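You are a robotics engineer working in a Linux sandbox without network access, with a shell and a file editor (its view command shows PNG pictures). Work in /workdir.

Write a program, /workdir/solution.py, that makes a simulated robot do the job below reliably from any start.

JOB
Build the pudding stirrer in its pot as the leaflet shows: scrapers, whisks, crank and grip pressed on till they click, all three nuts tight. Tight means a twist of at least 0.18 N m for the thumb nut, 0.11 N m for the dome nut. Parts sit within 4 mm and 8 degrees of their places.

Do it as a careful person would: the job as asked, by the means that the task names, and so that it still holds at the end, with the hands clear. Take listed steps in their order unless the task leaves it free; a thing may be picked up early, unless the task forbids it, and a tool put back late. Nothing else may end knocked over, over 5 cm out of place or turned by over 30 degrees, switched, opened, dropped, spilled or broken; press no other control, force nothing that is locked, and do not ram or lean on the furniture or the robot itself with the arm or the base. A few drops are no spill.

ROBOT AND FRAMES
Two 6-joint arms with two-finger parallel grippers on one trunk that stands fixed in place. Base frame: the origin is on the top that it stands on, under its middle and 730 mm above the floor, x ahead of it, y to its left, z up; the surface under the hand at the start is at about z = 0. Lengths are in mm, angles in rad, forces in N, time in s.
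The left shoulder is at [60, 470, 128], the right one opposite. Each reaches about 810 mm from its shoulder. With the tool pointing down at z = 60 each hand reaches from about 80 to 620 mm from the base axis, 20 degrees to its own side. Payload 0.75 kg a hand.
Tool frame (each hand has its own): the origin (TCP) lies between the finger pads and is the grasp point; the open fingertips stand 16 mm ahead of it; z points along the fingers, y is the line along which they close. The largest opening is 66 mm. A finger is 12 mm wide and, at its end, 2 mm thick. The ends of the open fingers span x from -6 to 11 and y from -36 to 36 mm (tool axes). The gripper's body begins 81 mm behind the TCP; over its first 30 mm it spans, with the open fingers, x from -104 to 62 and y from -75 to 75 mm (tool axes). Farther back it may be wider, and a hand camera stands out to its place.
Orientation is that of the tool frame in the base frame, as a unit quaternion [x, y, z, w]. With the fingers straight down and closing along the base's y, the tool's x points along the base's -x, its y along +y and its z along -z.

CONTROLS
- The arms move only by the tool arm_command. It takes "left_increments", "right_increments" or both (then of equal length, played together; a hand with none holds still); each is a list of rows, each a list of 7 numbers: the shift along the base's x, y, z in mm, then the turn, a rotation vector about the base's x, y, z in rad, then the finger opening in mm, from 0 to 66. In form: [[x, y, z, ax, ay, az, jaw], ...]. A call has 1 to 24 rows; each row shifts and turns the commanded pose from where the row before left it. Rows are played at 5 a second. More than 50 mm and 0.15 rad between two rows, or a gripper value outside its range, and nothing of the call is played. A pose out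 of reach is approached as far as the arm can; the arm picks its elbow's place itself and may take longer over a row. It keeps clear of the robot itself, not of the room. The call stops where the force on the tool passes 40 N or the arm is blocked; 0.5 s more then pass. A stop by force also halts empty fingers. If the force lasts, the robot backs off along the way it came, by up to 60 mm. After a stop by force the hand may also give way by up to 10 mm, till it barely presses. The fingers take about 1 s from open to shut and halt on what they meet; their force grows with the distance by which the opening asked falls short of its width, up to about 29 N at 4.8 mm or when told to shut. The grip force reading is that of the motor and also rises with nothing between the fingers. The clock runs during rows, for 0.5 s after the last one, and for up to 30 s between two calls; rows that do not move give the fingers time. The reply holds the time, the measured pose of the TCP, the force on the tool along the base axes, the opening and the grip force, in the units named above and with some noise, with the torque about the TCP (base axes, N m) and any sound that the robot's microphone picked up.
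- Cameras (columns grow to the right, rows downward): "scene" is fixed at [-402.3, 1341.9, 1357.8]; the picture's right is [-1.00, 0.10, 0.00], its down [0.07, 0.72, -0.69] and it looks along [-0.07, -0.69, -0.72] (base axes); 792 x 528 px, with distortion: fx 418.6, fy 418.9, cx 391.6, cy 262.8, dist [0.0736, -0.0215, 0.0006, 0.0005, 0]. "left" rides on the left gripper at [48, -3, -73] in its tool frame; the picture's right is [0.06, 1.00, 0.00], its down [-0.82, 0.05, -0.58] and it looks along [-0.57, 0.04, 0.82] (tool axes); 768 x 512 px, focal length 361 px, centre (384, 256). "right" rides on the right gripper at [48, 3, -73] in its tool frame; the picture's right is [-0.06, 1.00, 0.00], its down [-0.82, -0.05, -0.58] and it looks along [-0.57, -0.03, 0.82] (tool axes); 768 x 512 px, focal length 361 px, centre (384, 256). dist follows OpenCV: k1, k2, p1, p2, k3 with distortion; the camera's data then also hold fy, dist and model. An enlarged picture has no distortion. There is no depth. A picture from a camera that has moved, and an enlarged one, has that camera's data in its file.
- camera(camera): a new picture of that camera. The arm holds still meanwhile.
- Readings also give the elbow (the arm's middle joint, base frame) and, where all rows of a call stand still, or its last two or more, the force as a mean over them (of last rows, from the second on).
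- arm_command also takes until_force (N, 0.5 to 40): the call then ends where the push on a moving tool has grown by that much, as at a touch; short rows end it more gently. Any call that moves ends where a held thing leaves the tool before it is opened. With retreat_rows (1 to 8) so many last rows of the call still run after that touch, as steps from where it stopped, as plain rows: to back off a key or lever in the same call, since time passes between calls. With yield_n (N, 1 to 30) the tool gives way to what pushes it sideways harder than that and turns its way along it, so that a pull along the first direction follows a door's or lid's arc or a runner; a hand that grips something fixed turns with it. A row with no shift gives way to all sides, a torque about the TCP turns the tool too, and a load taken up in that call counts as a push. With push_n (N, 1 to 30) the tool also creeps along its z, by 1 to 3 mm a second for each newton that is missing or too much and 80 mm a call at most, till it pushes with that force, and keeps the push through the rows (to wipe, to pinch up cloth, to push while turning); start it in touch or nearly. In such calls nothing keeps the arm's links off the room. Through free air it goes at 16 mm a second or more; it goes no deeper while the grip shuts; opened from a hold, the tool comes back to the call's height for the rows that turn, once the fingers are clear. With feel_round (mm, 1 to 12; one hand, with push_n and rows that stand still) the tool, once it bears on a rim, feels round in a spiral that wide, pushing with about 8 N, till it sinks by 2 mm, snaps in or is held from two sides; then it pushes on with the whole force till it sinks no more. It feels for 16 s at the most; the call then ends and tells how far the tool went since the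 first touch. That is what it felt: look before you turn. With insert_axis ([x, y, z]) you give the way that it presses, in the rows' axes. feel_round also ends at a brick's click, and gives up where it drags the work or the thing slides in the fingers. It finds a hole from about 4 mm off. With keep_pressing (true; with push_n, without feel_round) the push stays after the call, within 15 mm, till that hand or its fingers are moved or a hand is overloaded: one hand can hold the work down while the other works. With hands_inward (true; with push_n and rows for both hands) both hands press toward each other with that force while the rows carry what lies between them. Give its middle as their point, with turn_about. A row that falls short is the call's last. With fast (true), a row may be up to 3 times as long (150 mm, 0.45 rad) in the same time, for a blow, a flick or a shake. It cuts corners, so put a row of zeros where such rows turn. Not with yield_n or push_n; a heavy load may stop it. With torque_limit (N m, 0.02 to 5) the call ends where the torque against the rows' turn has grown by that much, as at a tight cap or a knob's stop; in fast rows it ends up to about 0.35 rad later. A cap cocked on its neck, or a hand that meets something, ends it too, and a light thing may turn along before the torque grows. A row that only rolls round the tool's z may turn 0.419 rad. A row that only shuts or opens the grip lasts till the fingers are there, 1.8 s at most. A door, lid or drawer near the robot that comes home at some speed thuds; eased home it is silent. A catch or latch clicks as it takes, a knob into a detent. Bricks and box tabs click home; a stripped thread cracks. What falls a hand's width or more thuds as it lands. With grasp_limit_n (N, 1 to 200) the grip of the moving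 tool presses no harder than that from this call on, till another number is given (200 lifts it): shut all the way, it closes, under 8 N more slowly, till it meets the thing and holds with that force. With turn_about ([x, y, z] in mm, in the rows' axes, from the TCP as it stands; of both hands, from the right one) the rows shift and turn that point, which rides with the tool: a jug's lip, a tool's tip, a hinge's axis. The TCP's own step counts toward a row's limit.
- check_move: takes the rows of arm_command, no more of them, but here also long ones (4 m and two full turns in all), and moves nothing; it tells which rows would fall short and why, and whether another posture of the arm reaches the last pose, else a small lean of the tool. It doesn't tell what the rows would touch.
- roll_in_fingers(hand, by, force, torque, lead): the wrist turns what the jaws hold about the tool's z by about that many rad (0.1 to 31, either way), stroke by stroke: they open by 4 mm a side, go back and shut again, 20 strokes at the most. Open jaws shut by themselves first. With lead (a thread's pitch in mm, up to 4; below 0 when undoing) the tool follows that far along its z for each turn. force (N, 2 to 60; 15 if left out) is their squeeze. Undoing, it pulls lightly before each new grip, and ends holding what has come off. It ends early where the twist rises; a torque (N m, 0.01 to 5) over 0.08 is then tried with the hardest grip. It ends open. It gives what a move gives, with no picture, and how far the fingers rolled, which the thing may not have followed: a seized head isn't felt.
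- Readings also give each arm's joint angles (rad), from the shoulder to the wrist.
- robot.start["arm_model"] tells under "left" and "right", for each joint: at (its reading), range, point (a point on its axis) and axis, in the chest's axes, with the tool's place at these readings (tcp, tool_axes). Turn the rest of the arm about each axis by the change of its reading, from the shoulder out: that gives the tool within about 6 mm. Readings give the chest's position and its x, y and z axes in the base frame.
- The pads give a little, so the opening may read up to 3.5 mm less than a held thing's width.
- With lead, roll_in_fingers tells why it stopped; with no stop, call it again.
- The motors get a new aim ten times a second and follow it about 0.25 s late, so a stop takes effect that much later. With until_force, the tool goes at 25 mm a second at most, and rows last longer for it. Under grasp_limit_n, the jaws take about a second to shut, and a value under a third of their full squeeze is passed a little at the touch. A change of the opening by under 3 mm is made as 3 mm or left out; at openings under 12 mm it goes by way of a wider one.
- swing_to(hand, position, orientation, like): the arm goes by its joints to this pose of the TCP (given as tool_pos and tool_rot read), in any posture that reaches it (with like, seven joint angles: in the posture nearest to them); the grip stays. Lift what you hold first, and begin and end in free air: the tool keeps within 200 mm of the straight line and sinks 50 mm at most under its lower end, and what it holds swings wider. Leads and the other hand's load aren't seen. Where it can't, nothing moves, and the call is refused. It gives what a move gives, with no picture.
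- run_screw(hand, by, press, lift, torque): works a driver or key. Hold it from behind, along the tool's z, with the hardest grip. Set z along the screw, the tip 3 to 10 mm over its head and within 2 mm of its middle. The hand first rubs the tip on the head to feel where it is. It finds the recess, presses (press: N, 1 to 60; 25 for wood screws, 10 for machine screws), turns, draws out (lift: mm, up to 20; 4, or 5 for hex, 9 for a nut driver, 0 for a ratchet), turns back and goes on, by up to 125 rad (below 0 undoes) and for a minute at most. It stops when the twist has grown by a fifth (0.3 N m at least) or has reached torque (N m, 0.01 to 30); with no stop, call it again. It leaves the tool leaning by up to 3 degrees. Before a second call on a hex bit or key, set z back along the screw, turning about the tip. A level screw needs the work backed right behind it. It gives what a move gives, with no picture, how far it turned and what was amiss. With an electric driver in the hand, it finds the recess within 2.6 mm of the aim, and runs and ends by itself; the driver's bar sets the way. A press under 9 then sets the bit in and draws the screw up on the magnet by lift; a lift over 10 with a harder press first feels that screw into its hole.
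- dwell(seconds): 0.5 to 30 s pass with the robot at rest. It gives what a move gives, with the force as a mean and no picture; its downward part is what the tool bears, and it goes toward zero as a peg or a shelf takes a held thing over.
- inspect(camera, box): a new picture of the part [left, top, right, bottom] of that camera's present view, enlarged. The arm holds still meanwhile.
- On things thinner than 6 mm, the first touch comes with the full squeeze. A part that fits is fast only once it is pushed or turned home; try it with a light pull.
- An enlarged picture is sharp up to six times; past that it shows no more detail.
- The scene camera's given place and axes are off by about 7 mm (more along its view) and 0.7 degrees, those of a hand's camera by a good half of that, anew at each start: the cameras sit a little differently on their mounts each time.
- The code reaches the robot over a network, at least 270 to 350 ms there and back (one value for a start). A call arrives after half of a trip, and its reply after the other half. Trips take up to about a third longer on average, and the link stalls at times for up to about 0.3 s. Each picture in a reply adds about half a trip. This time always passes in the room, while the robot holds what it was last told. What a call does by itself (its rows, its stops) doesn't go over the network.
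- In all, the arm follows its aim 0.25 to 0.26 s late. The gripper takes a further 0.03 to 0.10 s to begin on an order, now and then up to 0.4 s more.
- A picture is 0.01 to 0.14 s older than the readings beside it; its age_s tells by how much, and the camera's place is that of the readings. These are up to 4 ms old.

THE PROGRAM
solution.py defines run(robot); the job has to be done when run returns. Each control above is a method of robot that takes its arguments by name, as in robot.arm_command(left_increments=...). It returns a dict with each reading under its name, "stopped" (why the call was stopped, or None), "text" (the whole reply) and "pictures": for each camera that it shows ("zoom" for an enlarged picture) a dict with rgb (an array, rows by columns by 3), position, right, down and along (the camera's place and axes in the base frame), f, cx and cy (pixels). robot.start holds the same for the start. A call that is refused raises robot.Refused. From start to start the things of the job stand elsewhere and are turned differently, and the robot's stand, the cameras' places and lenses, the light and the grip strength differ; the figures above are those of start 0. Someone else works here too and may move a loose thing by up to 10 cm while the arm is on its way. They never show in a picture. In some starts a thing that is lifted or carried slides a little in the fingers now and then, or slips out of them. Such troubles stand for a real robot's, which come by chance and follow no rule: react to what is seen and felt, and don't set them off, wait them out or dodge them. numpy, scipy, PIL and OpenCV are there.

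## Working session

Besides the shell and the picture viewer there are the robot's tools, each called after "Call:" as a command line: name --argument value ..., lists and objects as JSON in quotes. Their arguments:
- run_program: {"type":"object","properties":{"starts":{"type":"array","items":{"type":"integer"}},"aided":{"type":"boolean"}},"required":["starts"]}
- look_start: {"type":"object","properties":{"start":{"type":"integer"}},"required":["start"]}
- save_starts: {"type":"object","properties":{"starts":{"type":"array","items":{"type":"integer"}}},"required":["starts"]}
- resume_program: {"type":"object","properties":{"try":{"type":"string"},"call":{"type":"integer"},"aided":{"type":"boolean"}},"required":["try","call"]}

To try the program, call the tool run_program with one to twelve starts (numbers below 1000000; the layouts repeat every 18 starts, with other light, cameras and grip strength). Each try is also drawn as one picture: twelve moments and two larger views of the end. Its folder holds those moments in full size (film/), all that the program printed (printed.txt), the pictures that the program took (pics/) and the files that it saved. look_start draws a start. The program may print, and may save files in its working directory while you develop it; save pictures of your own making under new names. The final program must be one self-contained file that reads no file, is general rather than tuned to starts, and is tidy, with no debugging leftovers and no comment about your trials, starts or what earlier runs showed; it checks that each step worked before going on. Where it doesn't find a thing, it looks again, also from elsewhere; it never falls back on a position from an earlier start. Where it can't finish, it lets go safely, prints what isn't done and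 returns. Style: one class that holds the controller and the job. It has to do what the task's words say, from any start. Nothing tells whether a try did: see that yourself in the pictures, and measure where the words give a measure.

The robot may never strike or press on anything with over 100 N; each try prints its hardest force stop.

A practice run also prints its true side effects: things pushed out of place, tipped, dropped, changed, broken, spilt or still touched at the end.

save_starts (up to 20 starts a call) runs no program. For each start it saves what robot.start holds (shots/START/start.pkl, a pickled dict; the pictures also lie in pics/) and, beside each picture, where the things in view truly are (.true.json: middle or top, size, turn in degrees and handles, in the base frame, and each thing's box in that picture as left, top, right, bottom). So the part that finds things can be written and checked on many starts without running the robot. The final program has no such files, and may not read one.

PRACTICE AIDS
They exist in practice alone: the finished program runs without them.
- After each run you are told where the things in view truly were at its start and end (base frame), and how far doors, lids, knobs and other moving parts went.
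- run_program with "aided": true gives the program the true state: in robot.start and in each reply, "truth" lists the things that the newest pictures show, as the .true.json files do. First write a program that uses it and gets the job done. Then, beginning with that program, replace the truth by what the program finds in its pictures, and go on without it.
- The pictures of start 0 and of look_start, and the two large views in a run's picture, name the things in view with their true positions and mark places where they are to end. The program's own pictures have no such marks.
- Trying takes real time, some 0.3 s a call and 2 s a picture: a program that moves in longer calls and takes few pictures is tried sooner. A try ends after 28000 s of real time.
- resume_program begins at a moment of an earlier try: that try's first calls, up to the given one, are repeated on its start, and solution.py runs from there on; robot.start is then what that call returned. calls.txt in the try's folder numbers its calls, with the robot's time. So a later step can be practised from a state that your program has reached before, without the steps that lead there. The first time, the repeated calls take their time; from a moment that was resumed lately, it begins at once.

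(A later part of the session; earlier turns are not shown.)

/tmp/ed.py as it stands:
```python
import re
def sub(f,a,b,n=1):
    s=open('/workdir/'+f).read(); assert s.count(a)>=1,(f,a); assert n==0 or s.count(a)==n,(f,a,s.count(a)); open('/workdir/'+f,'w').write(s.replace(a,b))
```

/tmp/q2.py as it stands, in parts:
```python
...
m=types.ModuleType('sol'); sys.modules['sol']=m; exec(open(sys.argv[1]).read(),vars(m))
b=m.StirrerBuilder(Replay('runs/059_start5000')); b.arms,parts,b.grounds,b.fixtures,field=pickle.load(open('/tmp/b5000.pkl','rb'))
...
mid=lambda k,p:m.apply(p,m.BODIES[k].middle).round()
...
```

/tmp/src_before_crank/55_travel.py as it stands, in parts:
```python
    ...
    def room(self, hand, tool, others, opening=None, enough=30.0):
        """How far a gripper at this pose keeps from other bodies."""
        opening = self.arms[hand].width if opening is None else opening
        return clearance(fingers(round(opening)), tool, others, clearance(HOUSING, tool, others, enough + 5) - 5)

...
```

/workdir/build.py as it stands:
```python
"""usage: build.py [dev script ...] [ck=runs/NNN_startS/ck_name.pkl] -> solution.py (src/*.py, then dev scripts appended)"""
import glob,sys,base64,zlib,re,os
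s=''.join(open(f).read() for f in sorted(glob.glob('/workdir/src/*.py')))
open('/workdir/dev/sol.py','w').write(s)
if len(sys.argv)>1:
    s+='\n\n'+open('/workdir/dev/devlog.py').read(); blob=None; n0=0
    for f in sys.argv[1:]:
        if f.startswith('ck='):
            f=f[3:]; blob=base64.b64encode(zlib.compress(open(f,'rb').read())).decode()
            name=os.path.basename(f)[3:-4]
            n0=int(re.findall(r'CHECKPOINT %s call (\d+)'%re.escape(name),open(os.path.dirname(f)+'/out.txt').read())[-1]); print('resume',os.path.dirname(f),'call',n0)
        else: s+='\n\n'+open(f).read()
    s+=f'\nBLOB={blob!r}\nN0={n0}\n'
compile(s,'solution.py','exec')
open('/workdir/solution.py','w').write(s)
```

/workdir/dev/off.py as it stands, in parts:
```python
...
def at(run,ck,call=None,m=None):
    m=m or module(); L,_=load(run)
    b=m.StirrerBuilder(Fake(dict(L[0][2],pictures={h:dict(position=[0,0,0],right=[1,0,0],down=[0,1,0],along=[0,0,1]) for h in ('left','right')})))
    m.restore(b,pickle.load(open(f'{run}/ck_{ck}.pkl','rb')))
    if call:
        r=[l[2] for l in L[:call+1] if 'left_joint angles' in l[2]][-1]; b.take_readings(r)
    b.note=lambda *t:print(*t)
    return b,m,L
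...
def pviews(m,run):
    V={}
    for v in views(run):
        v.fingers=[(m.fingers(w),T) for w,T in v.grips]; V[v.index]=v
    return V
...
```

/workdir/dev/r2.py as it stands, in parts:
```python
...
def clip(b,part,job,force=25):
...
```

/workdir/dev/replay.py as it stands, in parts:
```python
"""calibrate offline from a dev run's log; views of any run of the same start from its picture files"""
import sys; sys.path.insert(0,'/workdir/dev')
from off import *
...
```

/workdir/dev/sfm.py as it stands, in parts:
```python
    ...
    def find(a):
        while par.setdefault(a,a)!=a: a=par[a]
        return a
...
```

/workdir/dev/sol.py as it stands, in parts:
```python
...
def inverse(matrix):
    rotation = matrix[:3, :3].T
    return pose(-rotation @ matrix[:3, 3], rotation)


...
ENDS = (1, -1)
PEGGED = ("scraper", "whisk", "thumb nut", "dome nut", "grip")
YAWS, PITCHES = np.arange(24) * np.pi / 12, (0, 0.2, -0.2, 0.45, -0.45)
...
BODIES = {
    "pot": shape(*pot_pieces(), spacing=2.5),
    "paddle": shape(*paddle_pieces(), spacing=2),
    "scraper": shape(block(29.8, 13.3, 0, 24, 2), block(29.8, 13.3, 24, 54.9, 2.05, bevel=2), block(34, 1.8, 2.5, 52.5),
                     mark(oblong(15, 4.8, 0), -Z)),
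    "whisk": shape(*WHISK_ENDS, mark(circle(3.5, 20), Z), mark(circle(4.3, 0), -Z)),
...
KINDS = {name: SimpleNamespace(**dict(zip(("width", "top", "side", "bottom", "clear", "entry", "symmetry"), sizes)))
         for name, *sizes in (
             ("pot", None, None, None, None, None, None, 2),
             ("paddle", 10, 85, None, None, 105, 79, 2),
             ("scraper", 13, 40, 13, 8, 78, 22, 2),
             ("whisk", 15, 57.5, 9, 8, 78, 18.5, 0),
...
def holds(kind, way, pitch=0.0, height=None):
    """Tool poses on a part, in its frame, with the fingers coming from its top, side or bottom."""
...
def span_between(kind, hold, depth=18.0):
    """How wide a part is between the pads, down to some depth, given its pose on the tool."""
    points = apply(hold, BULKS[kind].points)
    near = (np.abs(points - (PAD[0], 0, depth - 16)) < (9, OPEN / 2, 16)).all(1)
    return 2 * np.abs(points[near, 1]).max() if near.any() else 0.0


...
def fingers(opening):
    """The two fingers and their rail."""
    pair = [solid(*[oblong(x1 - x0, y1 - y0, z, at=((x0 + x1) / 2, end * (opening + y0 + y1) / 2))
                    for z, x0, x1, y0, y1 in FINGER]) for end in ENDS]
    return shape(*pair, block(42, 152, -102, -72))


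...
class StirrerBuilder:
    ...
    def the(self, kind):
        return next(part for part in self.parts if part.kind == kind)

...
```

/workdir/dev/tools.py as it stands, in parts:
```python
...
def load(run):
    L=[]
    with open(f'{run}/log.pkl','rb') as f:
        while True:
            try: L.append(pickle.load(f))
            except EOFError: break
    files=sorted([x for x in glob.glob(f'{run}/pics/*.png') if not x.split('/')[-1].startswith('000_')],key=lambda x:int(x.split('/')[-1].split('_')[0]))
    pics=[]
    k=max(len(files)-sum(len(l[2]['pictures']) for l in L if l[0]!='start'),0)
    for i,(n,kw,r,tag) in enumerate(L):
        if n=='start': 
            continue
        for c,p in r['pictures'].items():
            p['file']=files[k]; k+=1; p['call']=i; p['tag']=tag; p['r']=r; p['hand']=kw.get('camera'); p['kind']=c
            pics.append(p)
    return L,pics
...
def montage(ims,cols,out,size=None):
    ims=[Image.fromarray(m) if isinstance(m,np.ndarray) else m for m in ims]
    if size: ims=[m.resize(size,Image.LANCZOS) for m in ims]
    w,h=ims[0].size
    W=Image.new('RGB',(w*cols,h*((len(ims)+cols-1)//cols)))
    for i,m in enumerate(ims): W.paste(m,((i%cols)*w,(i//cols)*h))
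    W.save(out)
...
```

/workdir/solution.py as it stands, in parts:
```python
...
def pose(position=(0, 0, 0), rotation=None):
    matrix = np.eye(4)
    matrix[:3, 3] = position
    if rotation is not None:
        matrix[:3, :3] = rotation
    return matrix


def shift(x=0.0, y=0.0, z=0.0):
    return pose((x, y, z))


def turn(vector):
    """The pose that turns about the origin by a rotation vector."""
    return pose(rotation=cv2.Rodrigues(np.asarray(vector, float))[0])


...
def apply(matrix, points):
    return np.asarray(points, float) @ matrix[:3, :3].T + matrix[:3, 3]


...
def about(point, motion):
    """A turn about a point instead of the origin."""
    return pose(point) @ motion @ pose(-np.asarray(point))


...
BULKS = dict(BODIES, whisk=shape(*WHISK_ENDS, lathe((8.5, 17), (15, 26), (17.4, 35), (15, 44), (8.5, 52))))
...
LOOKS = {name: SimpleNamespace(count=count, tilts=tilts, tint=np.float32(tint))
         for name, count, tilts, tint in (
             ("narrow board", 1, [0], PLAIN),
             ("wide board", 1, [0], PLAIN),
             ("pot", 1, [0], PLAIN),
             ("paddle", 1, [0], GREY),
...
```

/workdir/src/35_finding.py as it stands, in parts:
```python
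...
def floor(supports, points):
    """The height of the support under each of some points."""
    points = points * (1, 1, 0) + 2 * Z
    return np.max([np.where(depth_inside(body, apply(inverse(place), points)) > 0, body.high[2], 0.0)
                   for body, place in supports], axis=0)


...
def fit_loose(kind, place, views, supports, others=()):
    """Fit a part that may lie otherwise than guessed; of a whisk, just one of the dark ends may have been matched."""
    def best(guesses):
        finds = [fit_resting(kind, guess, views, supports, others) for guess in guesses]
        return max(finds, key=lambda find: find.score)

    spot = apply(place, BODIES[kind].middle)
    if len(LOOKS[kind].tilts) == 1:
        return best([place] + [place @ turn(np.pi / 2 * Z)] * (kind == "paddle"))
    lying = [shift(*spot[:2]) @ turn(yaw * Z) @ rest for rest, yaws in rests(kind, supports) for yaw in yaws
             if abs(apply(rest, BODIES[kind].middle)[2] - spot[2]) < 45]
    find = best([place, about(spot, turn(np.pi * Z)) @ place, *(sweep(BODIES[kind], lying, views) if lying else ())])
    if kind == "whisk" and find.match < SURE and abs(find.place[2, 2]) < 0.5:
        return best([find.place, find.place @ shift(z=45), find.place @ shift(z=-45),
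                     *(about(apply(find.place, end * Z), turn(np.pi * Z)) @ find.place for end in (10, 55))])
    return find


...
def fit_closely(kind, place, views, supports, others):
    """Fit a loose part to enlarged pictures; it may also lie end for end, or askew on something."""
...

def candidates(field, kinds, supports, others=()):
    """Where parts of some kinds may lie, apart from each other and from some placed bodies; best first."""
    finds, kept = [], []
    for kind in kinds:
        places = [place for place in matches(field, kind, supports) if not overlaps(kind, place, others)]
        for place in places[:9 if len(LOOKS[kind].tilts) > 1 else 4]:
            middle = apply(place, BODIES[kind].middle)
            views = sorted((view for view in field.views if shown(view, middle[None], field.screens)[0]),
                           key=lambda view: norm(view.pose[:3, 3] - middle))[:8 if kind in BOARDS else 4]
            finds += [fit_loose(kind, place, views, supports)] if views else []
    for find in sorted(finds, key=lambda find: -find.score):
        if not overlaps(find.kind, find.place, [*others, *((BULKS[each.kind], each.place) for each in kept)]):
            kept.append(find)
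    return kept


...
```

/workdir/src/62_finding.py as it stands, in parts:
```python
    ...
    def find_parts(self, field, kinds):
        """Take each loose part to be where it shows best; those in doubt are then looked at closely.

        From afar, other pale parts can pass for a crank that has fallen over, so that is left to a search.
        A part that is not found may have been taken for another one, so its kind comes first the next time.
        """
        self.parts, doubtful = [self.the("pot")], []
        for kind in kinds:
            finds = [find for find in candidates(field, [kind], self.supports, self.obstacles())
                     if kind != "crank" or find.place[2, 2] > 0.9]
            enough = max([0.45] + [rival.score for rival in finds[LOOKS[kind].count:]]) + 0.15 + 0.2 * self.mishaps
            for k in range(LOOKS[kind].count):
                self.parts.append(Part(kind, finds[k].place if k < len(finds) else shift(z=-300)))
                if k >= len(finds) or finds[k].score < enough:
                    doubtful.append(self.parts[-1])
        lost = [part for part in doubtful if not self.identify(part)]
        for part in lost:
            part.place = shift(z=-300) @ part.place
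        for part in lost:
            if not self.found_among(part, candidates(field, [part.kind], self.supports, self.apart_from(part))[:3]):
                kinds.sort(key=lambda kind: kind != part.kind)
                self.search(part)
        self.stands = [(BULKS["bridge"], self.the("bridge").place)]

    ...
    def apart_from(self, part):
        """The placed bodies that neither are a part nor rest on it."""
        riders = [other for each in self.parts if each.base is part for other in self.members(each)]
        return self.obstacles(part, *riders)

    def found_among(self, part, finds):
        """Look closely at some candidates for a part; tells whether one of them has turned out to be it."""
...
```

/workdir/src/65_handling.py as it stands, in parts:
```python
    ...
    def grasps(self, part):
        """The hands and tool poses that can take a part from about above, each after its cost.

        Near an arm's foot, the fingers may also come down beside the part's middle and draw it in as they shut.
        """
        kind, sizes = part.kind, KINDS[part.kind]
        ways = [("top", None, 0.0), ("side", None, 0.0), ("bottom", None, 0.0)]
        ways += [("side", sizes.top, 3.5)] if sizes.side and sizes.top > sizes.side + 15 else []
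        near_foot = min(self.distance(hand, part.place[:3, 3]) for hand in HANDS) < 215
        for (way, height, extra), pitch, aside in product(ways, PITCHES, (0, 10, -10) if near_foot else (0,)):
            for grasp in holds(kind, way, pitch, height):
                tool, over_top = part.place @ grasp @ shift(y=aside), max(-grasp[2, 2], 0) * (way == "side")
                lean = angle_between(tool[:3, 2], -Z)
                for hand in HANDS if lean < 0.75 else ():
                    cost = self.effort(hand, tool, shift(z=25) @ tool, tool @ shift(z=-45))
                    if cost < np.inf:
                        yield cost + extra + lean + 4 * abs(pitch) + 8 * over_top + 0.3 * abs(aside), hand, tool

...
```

View /workdir/pics/m1.png

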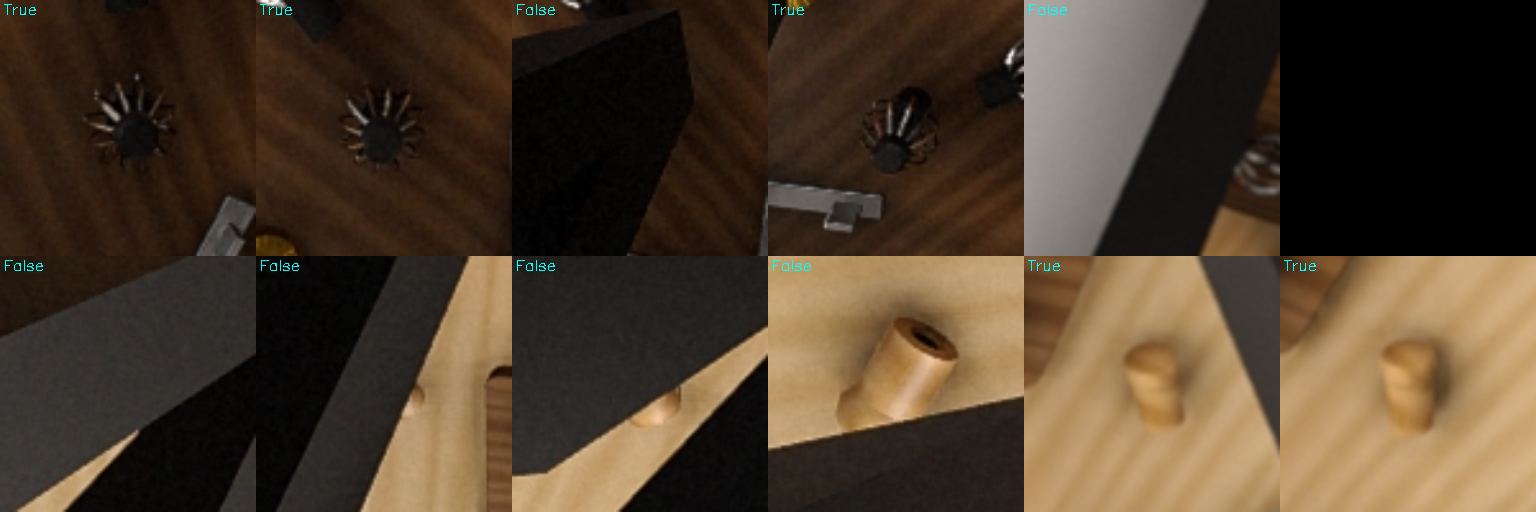

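```bash
cd /workdir && cat > /tmp/e1.py <<'E'
import sys; sys.path.insert(0,'/tmp')
from ed import sub
f='src/35_finding.py'
sub(f,'''        return best([find.place, find.place @ shift(z=45), find.place @ shift(z=-45),
                     *(about(apply(find.place, end * Z), turn(np.pi * Z)) @ find.place for end in (10, 55))])
''','''        ends = apply(find.place, [10 * Z, 55 * Z])
        return best([find.place, find.place @ shift(z=45), find.place @ shift(z=-45),
                     *(about(end, turn(np.pi * Z)) @ find.place for end in ends),
                     *(shift(*end[:2], height) for end, height in zip(ends, floor(supports, ends)))])
''')
sub(f,'''def candidates(field, kinds, supports, others=()):''','''def candidates(field, kinds, supports, others=(), breadth=1):''')
sub(f,'''places[:9 if len(LOOKS[kind].tilts) > 1 else 4]''','''places[:breadth * (9 if len(LOOKS[kind].tilts) > 1 else 4)]''')
f='src/62_finding.py'
sub(f,'''            if not self.found_among(part, candidates(field, [part.kind], self.supports, self.apart_from(part))[:3]):
''','''            if not self.found_among(part, candidates(field, [part.kind], self.supports, self.apart_from(part), 3)[:3]):
''')
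sub(f,'''                                         self.apart_from(part))
''','''                                         self.apart_from(part), 2)
''')
E
python3 /tmp/e1.py; python3 build.py; python3 dev/lint.py; cat >> /tmp/q2.py <<'E'
import time
P=b.parts
for kind in ('whisk','grip'):
    keep=[p for p in P if p.kind!=kind]+[p for p in P if p.kind==kind][:m.LOOKS[kind].count-1]
    t=time.time(); F=m.candidates(field,[kind],b.supports,b.fixtures+[(m.BULKS[p.kind],p.place) for p in keep],3)
    print('again',kind,time.time()-t,[(mid(kind,f.place).tolist(),round(f.place[2,2],1),round(f.match,2),round(f.score,2)) for f in F[:5]])
V=pviews(m,'runs/059_start5000')
g=m.pose((319.62,418.4,40.29))
for yaw in (-30,60,150,240):
    g=m.shift(322,440,27)@m.turn(np.radians(yaw)*m.Z)@m.turn(np.pi/2*m.X)@m.shift(z=-31)
    p,sc=m.fit_closely('whisk',g,[V[i] for i in (50,51,52)],b.supports,[]); print(mid('whisk',p),p[2,2],sc)
E
python3 /tmp/q2.py solution.py | sed 's/np.float64//g;s/\.0,/,/g' | cut -c1-400 | tail -10
```

```text
attrs never read []
undefined []
long [] 2403 lines
whisk [([328, -362, 31.0], (1.0), True), ([312, -177, 17.0], (0.0), True), ([290, -198, 18.0], (-0.3), True), ([288, -175, 31.0], (1.0), True), ([347, -360, 17.0], (0.0), True), ([278, 422, 41.0], (1.0), False), ([310, -365, 17.0], (0.0), True), ([322, -340, 17.0], (0.0), True), ([255, 430, 28.0], (-0.3), False), ([298, 418, 17.0], (0.0), False), ([270, -168, 17.0], (0.0), True), ([287, -155, 17.0
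whisk [([254, 427, 27.0], (0.0), (0.54), (0.94))]
grip [([320, 332, 22.0], (1.0), True), ([215, 340, 22.0], (1.0), True), ([225, -335, 13.0], (0.1), False), ([465, -105, 22.0], (1.0), True), ([310, -350, 13.0], (0.1), False), ([372, -112, 23.0], (0.1), True), ([347, -120, 13.0], (0.1), False), ([365, -130, 13.0], (0.1), False), ([268, 128, 23.0], (0.1), False), ([178, 480, 13.0], (0.1), False), ([485, -98, 13.0], (0.1), False), ([425, -18, 23.0],
grip [([307, -351, 12.0], (0.1), (0.39), (0.55)), ([181, 472, 14.0], (0.1), (0.28), (0.52)), ([224, -326, 13.0], (0.2), (0.37), (0.5)), ([268, 128, 18.0], (0.4), (0.23), (0.4)), ([316, -195, 22.0], (1.0), (0.29), (0.36))]
again whisk 20.13508105278015 [([317, 416, 40.0], (1.0), (0.42), (0.73)), ([343, -66, 28.0], (0.1), (0.51), (0.72)), ([340, 331, 40.0], (1.0), (0.33), (0.44)), ([203, 362, 38.0], (1.0), (0.27), (0.41)), ([206, -108, 24.0], (-0.4), (0.28), (0.39))]
again grip 9.104878902435303 [([145, -97, 12.0], (0.1), (0.46), (0.77)), ([137, 545, 22.0], (0.9), (0.31), (0.71)), ([131, 382, 10.0], (0.2), (0.23), (0.58)), ([307, -351, 12.0], (0.1), (0.39), (0.55)), ([181, 472, 14.0], (0.1), (0.28), (0.52))]
[320. 408.  41.] 0.9999980490158239 0.6599087258895191
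[320. 408.  41.] 0.9999986540776301 0.6612272378236036
[320. 408.  41.] 0.9999980892870662 0.6612294149387256
[320. 408.  41.] 0.9999983631559839 0.6603408525037312
```

```bash
cd /workdir && cp solution.py dev/final_b.py && cat > dev/between.py <<'E'
"""between.py run t0 t1 [every]: montage of a final-build run's pictures between two robot times"""
import sys; sys.path.insert(0,'/workdir/dev')
from tools import *
run,t0,t1=sys.argv[1],float(sys.argv[2]),float(sys.argv[3]); ev=int(sys.argv[4]) if len(sys.argv)>4 else 1
T={int(l.split()[0]):float(l.split()[1]) for l in open(run+'/calls.txt') if l[0].isdigit()}
fs=sorted(glob.glob(run+'/pics/*.png'),key=lambda x:int(x.split('/')[-1].split('_')[0])); ims=[]
for f in [f for f in fs if t0<=T.get(int(f.split('/')[-1].split('_')[0]),-1)<=t1][::ev]:
    n=int(f.split('/')[-1].split('_')[0])
    im=np.array(Image.open(f).convert('RGB')); im=(np.clip(im/max(np.percentile(im,99),60),0,1)**0.7*255).astype(np.uint8); im=cv2.resize(im,(256,171),interpolation=cv2.INTER_AREA)
    cv2.putText(im,'%d %ds'%(n,T[n]),(3,14),0,.5,(0,255,255),1); ims.append(im)
print(len(ims)); montage(ims[:54],6,'pics/m1.png')
E
python3 dev/between.py runs/057_start5005 2139 2830
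```

```text
98
```

View /workdir/pics/m1.png

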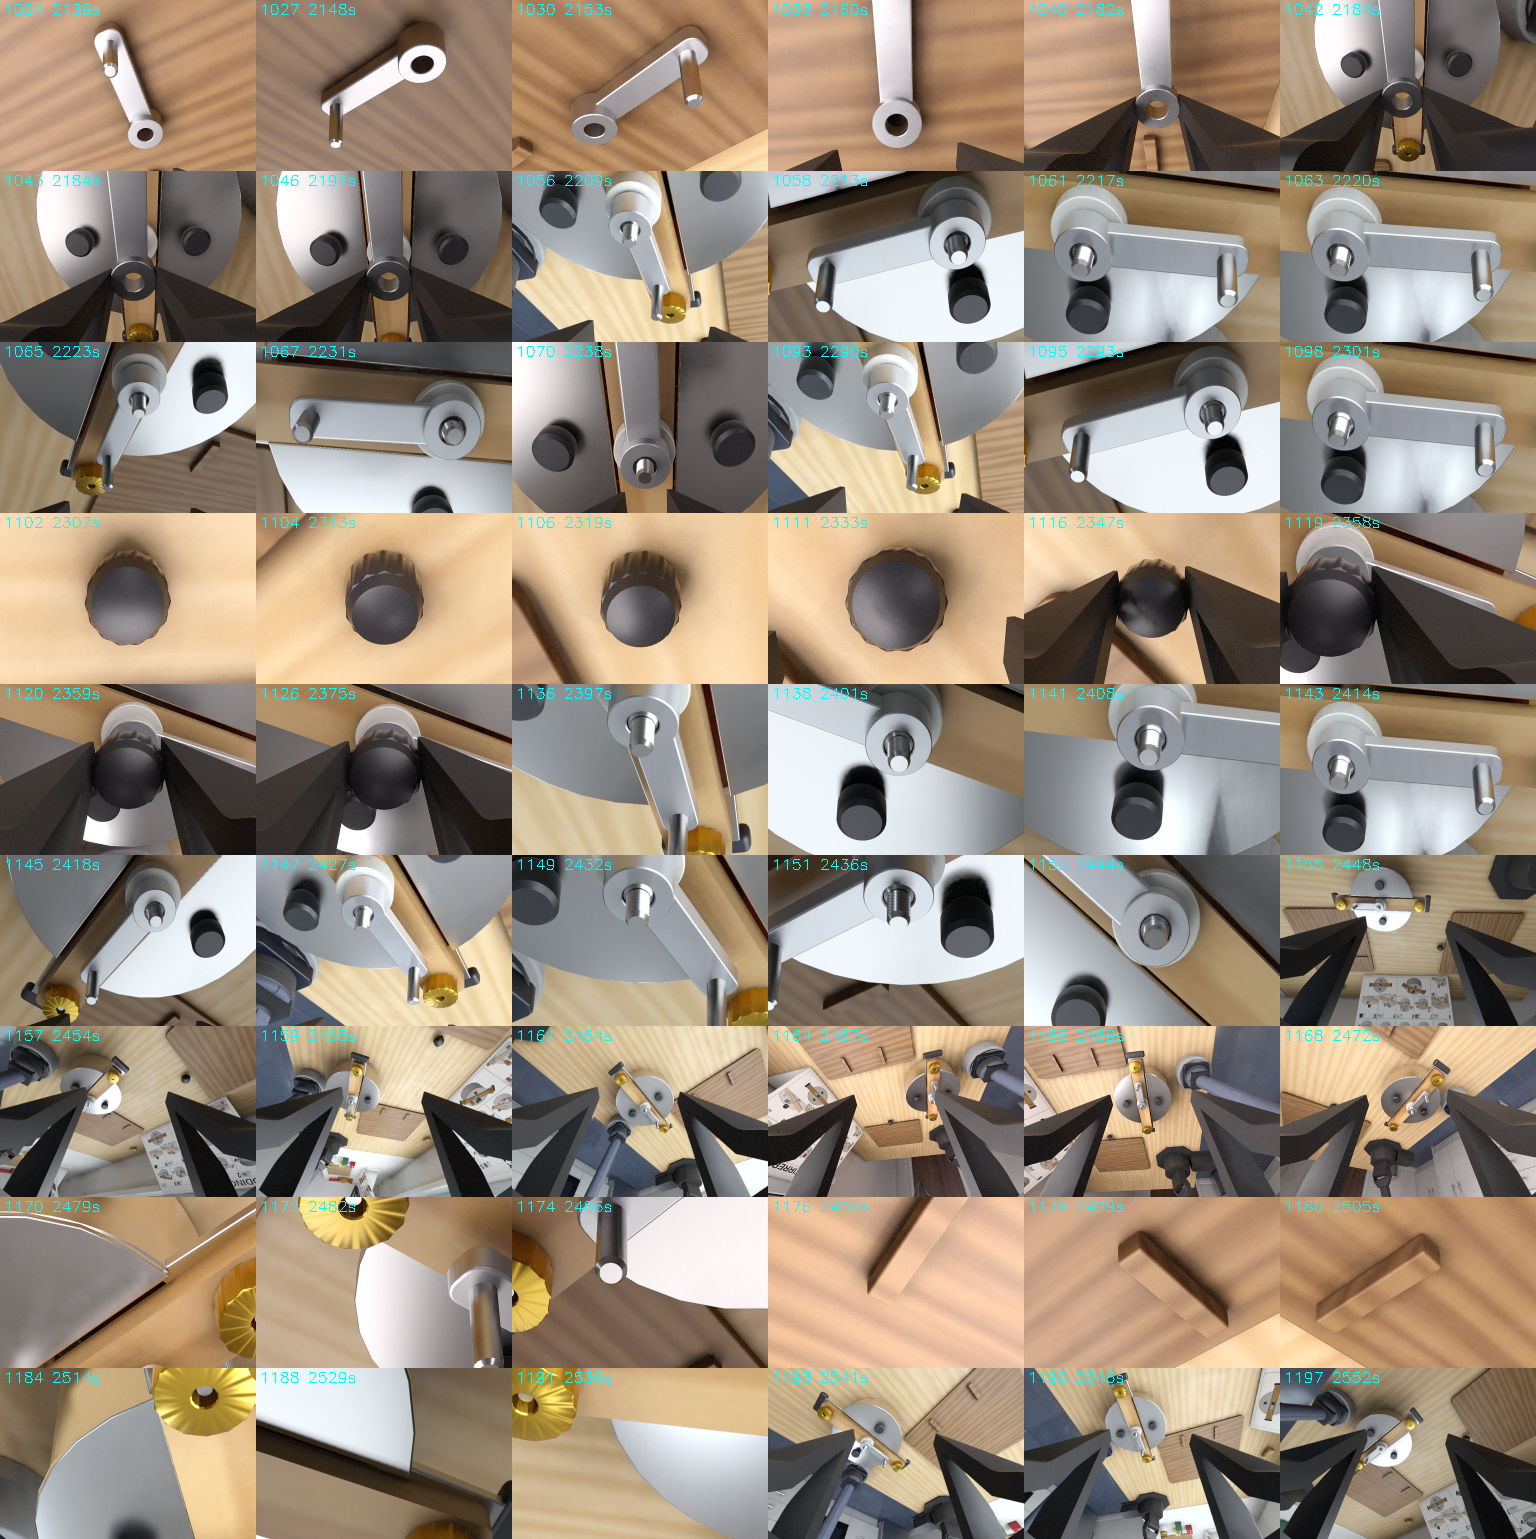

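```bash
cd /workdir && python3 dev/between.py runs/057_start5005 2553 2830; sed -n 1126,1136p runs/057_start5005/calls.txt | tr '\n' ';'
```

```text
44
1126 2375.5 s camera;1127 2378.1 s arm_command;1128 2378.4 s camera;1129 2382.0 s arm_command;1130 2382.3 s camera;1131 2385.0 s arm_command;1132 2385.3 s camera;1133 2389.1 s arm_command;1134 2394.8 s arm_command;1135 2395.1 s camera;1136 2397.6 s arm_command;
```

View /workdir/pics/m1.png

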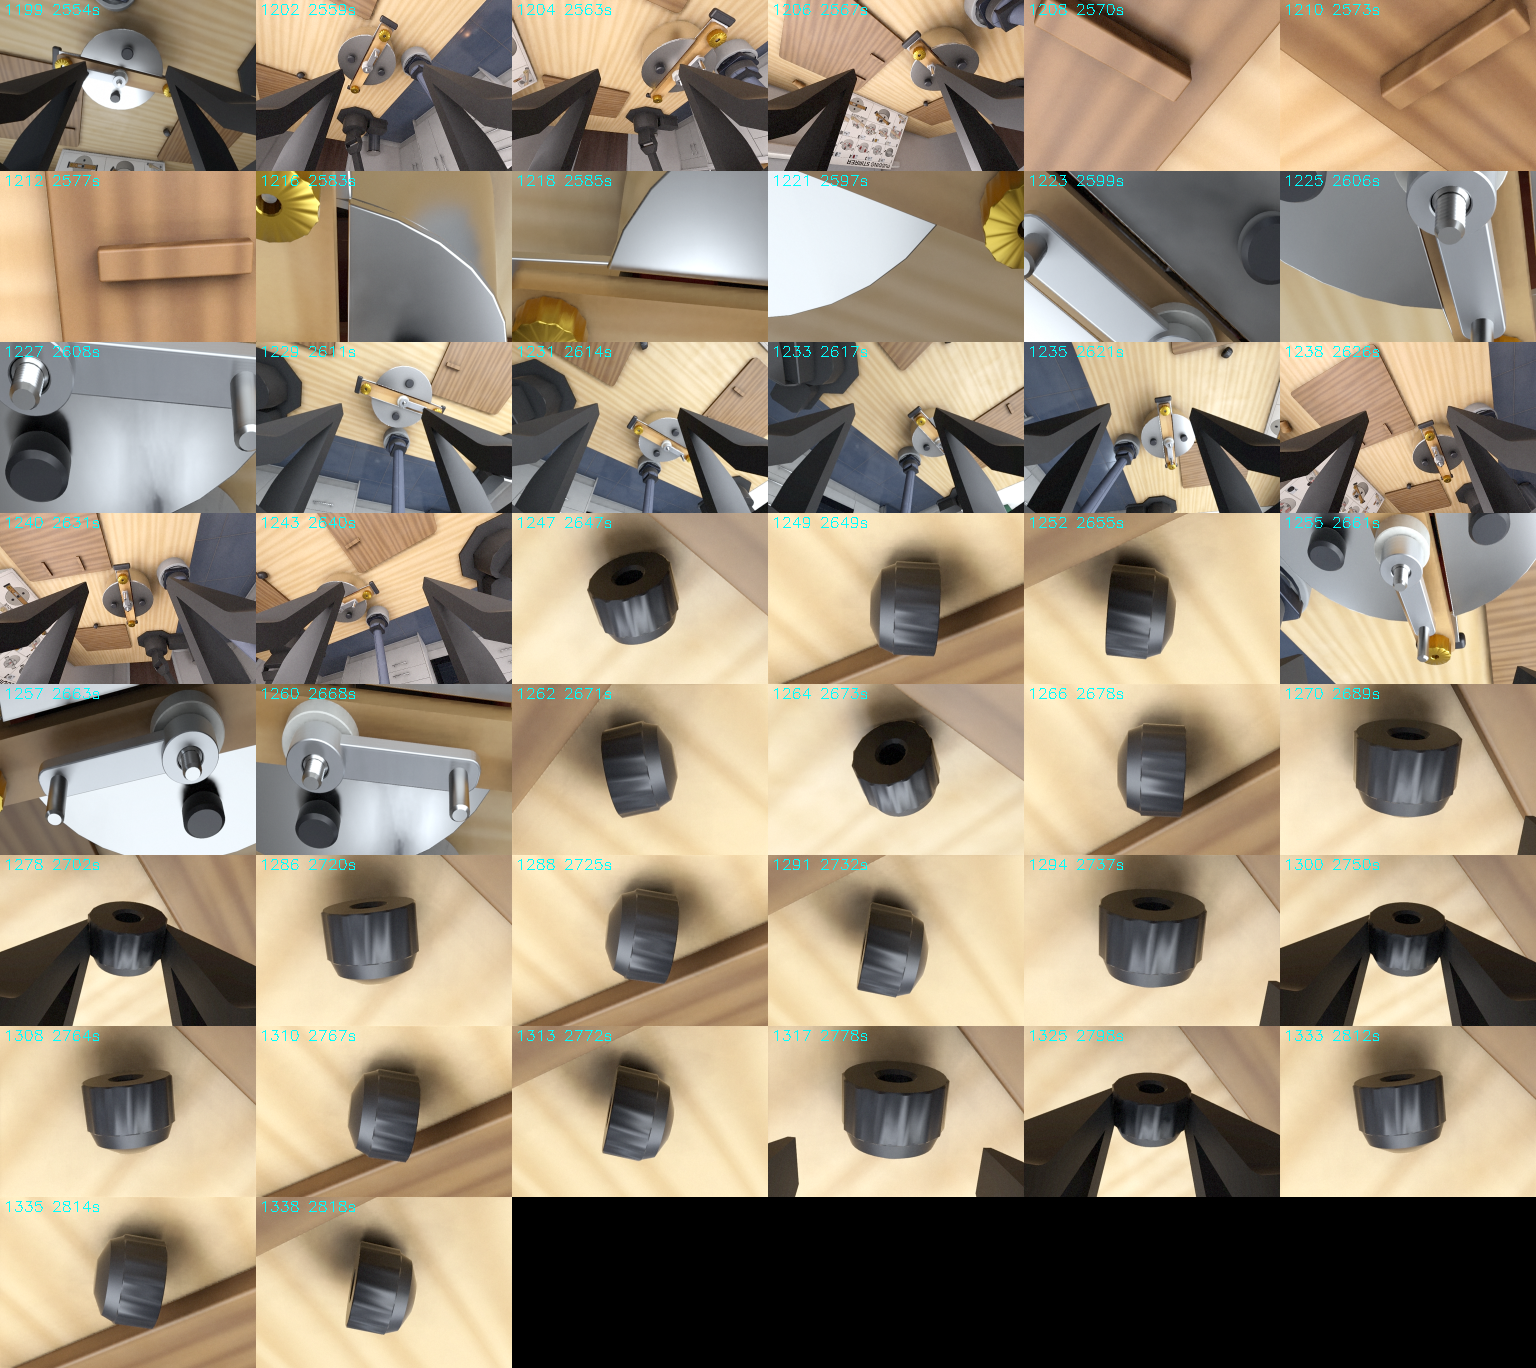

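```bash
cd /workdir && cat > /tmp/q.py <<'E'
import sys; sys.path.insert(0,'/workdir/dev')
from off import *
import time
b,m,L=at('runs/055_start1034','s13')
for kind in ('dome nut','thumb nut','bush','grip','whisk'):
    part=b.the(kind); S=m.KINDS[kind]; opening=S.width+18
    for way in ('side','bottom'):
      for pitch in m.PITCHES:
        out=[]
        for g in m.holds(kind,way,pitch)[:2 if way=='side' else 1]:
          for back in (0,2.5):
            hold=m.inverse(g@m.shift(z=-back)); w=m.span_between(kind,hold)-1.3
            giving=[(m.fingers(round(w)),m.inverse(hold)),(m.HOUSING,m.inverse(hold))]
            rooms=[min(b.room('left',gr,giving,opening-less,enough=9) for less in (0,18)) for p in m.PITCHES for gr in m.holds(kind,'top',p)]
            out.append('(down %.2f back %g: max %.1f n %d)'%(g[2,2],back,max(rooms),sum(r>0 for r in rooms)))
        print(kind,way,pitch,*out)
E
python3 /tmp/q.py; grep -n "def room" -A12 src/55_travel.py
```

```text
dome nut side 0 (down 0.00 back 0: max -1.1 n 0) (down 0.00 back 2.5: max -0.7 n 0) (down -0.00 back 0: max 0.1 n 4) (down -0.00 back 2.5: max 0.7 n 4)
dome nut side 0.2 (down 0.20 back 0: max 1.7 n 4) (down 0.20 back 2.5: max 1.7 n 4) (down -0.20 back 0: max -1.5 n 0) (down -0.20 back 2.5: max -1.7 n 0)
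dome nut side -0.2 (down -0.20 back 0: max -3.0 n 0) (down -0.20 back 2.5: max -2.4 n 0) (down 0.20 back 0: max 1.7 n 10) (down 0.20 back 2.5: max 1.7 n 8)
dome nut side 0.45 (down 0.43 back 0: max 2.2 n 12) (down 0.43 back 2.5: max 2.4 n 14) (down -0.43 back 0: max -3.2 n 0) (down -0.43 back 2.5: max -2.7 n 0)
dome nut side -0.45 (down -0.43 back 0: max -4.5 n 0) (down -0.43 back 2.5: max -3.3 n 0) (down 0.43 back 0: max 2.6 n 16) (down 0.43 back 2.5: max 2.9 n 16)
dome nut bottom 0 (down 1.00 back 0: max 5.8 n 35) (down 1.00 back 2.5: max 6.3 n 47)
dome nut bottom 0.2 (down 0.98 back 0: max 5.4 n 36) (down 0.98 back 2.5: max 6.0 n 44)
dome nut bottom -0.2 (down 0.98 back 0: max 4.9 n 36) (down 0.98 back 2.5: max 6.0 n 44)
dome nut bottom 0.45 (down 0.90 back 0: max 4.5 n 39) (down 0.90 back 2.5: max 5.2 n 44)
dome nut bottom -0.45 (down 0.90 back 0: max 4.3 n 34) (down 0.90 back 2.5: max 4.6 n 44)
thumb nut side 0 (down 0.00 back 0: max -0.7 n 0) (down 0.00 back 2.5: max -0.5 n 0) (down -0.00 back 0: max 0.5 n 6) (down -0.00 back 2.5: max 0.7 n 6)
thumb nut side 0.2 (down 0.20 back 0: max 1.6 n 6) (down 0.20 back 2.5: max 2.2 n 6) (down -0.20 back 0: max -1.1 n 0) (down -0.20 back 2.5: max -1.4 n 0)
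thumb nut side -0.2 (down -0.20 back 0: max -3.0 n 0) (down -0.20 back 2.5: max -2.4 n 0) (down 0.20 back 0: max 2.3 n 10) (down 0.20 back 2.5: max 2.2 n 10)
thumb nut side 0.45 (down 0.43 back 0: max 2.7 n 12) (down 0.43 back 2.5: max 2.5 n 14) (down -0.43 back 0: max -3.2 n 0) (down -0.43 back 2.5: max -2.7 n 0)
thumb nut side -0.45 (down -0.43 back 0: max -4.5 n 0) (down -0.43 back 2.5: max -3.7 n 0) (down 0.43 back 0: max 3.1 n 16) (down 0.43 back 2.5: max 3.3 n 18)
thumb nut bottom 0 (down 1.00 back 0: max 5.5 n 33) (down 1.00 back 2.5: max 6.5 n 41)
thumb nut bottom 0.2 (down 0.98 back 0: max 5.4 n 34) (down 0.98 back 2.5: max 5.8 n 42)
thumb nut bottom -0.2 (down 0.98 back 0: max 4.5 n 31) (down 0.98 back 2.5: max 5.0 n 42)
thumb nut bottom 0.45 (down 0.90 back 0: max 4.0 n 37) (down 0.90 back 2.5: max 5.2 n 39)
thumb nut bottom -0.45 (down 0.90 back 0: max 3.5 n 33) (down 0.90 back 2.5: max 4.5 n 38)
bush side 0 (down 0.00 back 0: max 0.9 n 4) (down 0.00 back 2.5: max 1.1 n 4) (down -0.00 back 0: max 2.9 n 9) (down -0.00 back 2.5: max 2.7 n 8)
bush side 0.2 (down 0.20 back 0: max 3.5 n 14) (down 0.20 back 2.5: max 3.7 n 12) (down -0.20 back 0: max 0.4 n 2) (down -0.20 back 2.5: max 0.4 n 2)
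bush side -0.2 (down -0.20 back 0: max -2.5 n 0) (down -0.20 back 2.5: max -2.1 n 0) (down 0.20 back 0: max 4.7 n 18) (down 0.20 back 2.5: max 4.7 n 18)
bush side 0.45 (down 0.43 back 0: max 5.5 n 24) (down 0.43 back 2.5: max 5.5 n 24) (down -0.43 back 0: max -3.1 n 0) (down -0.43 back 2.5: max -3.3 n 0)
bush side -0.45 (down -0.43 back 0: max -3.2 n 0) (down -0.43 back 2.5: max -3.4 n 0) (down 0.43 back 0: max 6.2 n 28) (down 0.43 back 2.5: max 6.4 n 28)
bush bottom 0 (down 1.00 back 0: max 9.0 n 120) (down 1.00 back 2.5: max 9.0 n 120)
bush bottom 0.2 (down 0.98 back 0: max 9.0 n 120) (down 0.98 back 2.5: max 9.0 n 120)
bush bottom -0.2 (down 0.98 back 0: max 9.0 n 120) (down 0.98 back 2.5: max 9.0 n 120)
bush bottom 0.45 (down 0.90 back 0: max 9.0 n 119) (down 0.90 back 2.5: max 9.0 n 120)
bush bottom -0.45 (down 0.90 back 0: max 9.0 n 120) (down 0.90 back 2.5: max 9.0 n 120)
grip side 0 (down 0.00 back 0: max 9.0 n 100) (down 0.00 back 2.5: max 9.0 n 100) (down -0.00 back 0: max 9.0 n 120) (down -0.00 back 2.5: max 9.0 n 120)
grip side 0.2 (down 0.20 back 0: max 9.0 n 117) (down 0.20 back 2.5: max 9.0 n 117) (down -0.20 back 0: max 9.0 n 103) (down -0.20 back 2.5: max 9.0 n 114)
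grip side -0.2 (down -0.20 back 0: max 7.4 n 24) (down -0.20 back 2.5: max 8.2 n 34) (down 0.20 back 0: max 9.0 n 120) (down 0.20 back 2.5: max 9.0 n 120)
grip side 0.45 (down 0.43 back 0: max 9.0 n 120) (down 0.43 back 2.5: max 9.0 n 120) (down -0.43 back 0: max 4.9 n 20) (down -0.43 back 2.5: max 5.6 n 23)
grip side -0.45 (down -0.43 back 0: max 2.5 n 3) (down -0.43 back 2.5: max 3.1 n 3) (down 0.43 back 0: max 9.0 n 120) (down 0.43 back 2.5: max 9.0 n 120)
grip bottom 0 (down 1.00 back 0: max 9.0 n 120) (down 1.00 back 2.5: max 9.0 n 120)
grip bottom 0.2 (down 0.98 back 0: max 9.0 n 120) (down 0.98 back 2.5: max 9.0 n 120)
grip bottom -0.2 (down 0.98 back 0: max 9.0 n 120) (down 0.98 back 2.5: max 9.0 n 120)
grip bottom 0.45 (down 0.90 back 0: max 9.0 n 120) (down 0.90 back 2.5: max 9.0 n 120)
grip bottom -0.45 (down 0.90 back 0: max 9.0 n 120) (down 0.90 back 2.5: max 9.0 n 120)
whisk side 0 (down 0.00 back 0: max 9.0 n 117) (down 0.00 back 2.5: max 9.0 n 117) (down -0.00 back 0: max 9.0 n 120) (down -0.00 back 2.5: max 9.0 n 120)
whisk side 0.2 (down 0.20 back 0: max 9.0 n 117) (down 0.20 back 2.5: max 9.0 n 117) (down -0.20 back 0: max 9.0 n 120) (down -0.20 back 2.5: max 9.0 n 120)
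whisk side -0.2 (down -0.20 back 0: max 9.0 n 80) (down -0.20 back 2.5: max 9.0 n 85) (down 0.20 back 0: max 9.0 n 120) (down 0.20 back 2.5: max 9.0 n 120)
whisk side 0.45 (down 0.43 back 0: max 9.0 n 120) (down 0.43 back 2.5: max 9.0 n 120) (down -0.43 back 0: max 9.0 n 101) (down -0.43 back 2.5: max 9.0 n 100)
whisk side -0.45 (down -0.43 back 0: max 9.0 n 22) (down -0.43 back 2.5: max 9.0 n 25) (down 0.43 back 0: max 9.0 n 120) (down 0.43 back 2.5: max 9.0 n 120)
whisk bottom 0 (down 1.00 back 0: max 9.0 n 120) (down 1.00 back 2.5: max 9.0 n 120)
whisk bottom 0.2 (down 0.98 back 0: max 9.0 n 120) (down 0.98 back 2.5: max 9.0 n 120)
whisk bottom -0.2 (down 0.98 back 0: max 9.0 n 120) (down 0.98 back 2.5: max 9.0 n 120)
whisk bottom 0.45 (down 0.90 back 0: max 9.0 n 120) (down 0.90 back 2.5: max 9.0 n 120)
whisk bottom -0.45 (down 0.90 back 0: max 9.0 n 120) (down 0.90 back 2.5: max 9.0 n 120)
24:    def room(self, hand, tool, others, opening=None, enough=30.0):
25-        """How far a gripper at this pose keeps from other bodies."""
26-        opening = self.arms[hand].width if opening is None else opening
27-        return clearance(fingers(round(opening)), tool, others, clearance(HOUSING, tool, others, enough + 5) - 5)
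28-
29-    def arm_room(self, hand, joints, others, enough, opening=None):
30-        """How far an arm and its load keep from other bodies."""
31-        for body, place in self.arm_bulk(hand, joints, opening):
32-            enough = clearance(body, place, others, enough)
33-        return enough
34-
35-    def is_free(self, hand, joints, others, margin):
36-        return self.arm_room(hand, joints, others, margin) >= margin
```

```bash
cd /workdir && cat > /tmp/e1.py <<'E'
import sys; sys.path.insert(0,'/tmp')
from ed import sub
f='src/65_handling.py'
sub(f,'''        Near an arm's foot, the fingers may also come down beside the part's middle and draw it in as they shut.
        """
        kind, sizes = part.kind, KINDS[part.kind]
''','''        Near an arm's foot, the fingers may also come down beside the part's middle and draw it in as they shut.
        On a stubby part that lies on its side, they lean away from its top, to leave room for the other hand.
        """
        kind, sizes = part.kind, KINDS[part.kind]
        away = 0.3 if BODIES[kind].high[2] < 25 else 0.0
''')
sub(f,'''max(-grasp[2, 2], 0) * (way == "side")''','''max(away - grasp[2, 2], 0) * (way == "side")''')
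E
python3 /tmp/e1.py; python3 build.py; python3 dev/lint.py; for r in runs/04* runs/05[0-6]*; do [ -f $r/out.txt ] && grep -H " close \(bush\|dome nut\|thumb nut\).* 0\.[5-9][0-9] at.*tilt \(8\|9\|10\)[0-9]\." $r/out.txt | head -2 | cut -c1-175; done
```

```text
attrs never read []
undefined []
long [] 2405 lines
runs/045_start209/out.txt:[734 1707s]     close bush [265, 266, 267] 0.89 at [ 214.97 -551.4    16.28] d [-0.01 -0.01 -0.  ] col 0.53 tilt 89.7 yaw 16.7
runs/048_start1001/out.txt:[512 1138s]     close bush [167, 168, 169] 0.90 at [ 215.66 -551.84   16.27] d [ 0.    0.   -0.01] col 0.47 tilt 90.0 yaw 16.4
runs/051_start1019/out.txt:[490 1074s]     close bush [153, 154, 155] 0.88 at [ 214.71 -551.24   15.41] d [ 0.   -0.   -0.01] col 0.45 tilt 90.0 yaw 16.5
runs/055_start1037/out.txt:[871 2012s]     close bush [324, 325, 326] 0.88 at [ 215.26 -551.98   13.89] d [-0.  0. -0.] col 0.58 tilt 89.8 yaw 16.5
```

```bash
cd /workdir && cp solution.py dev/final_b.py; grep -c "pickle\|open(" solution.py
```

```text
0
```

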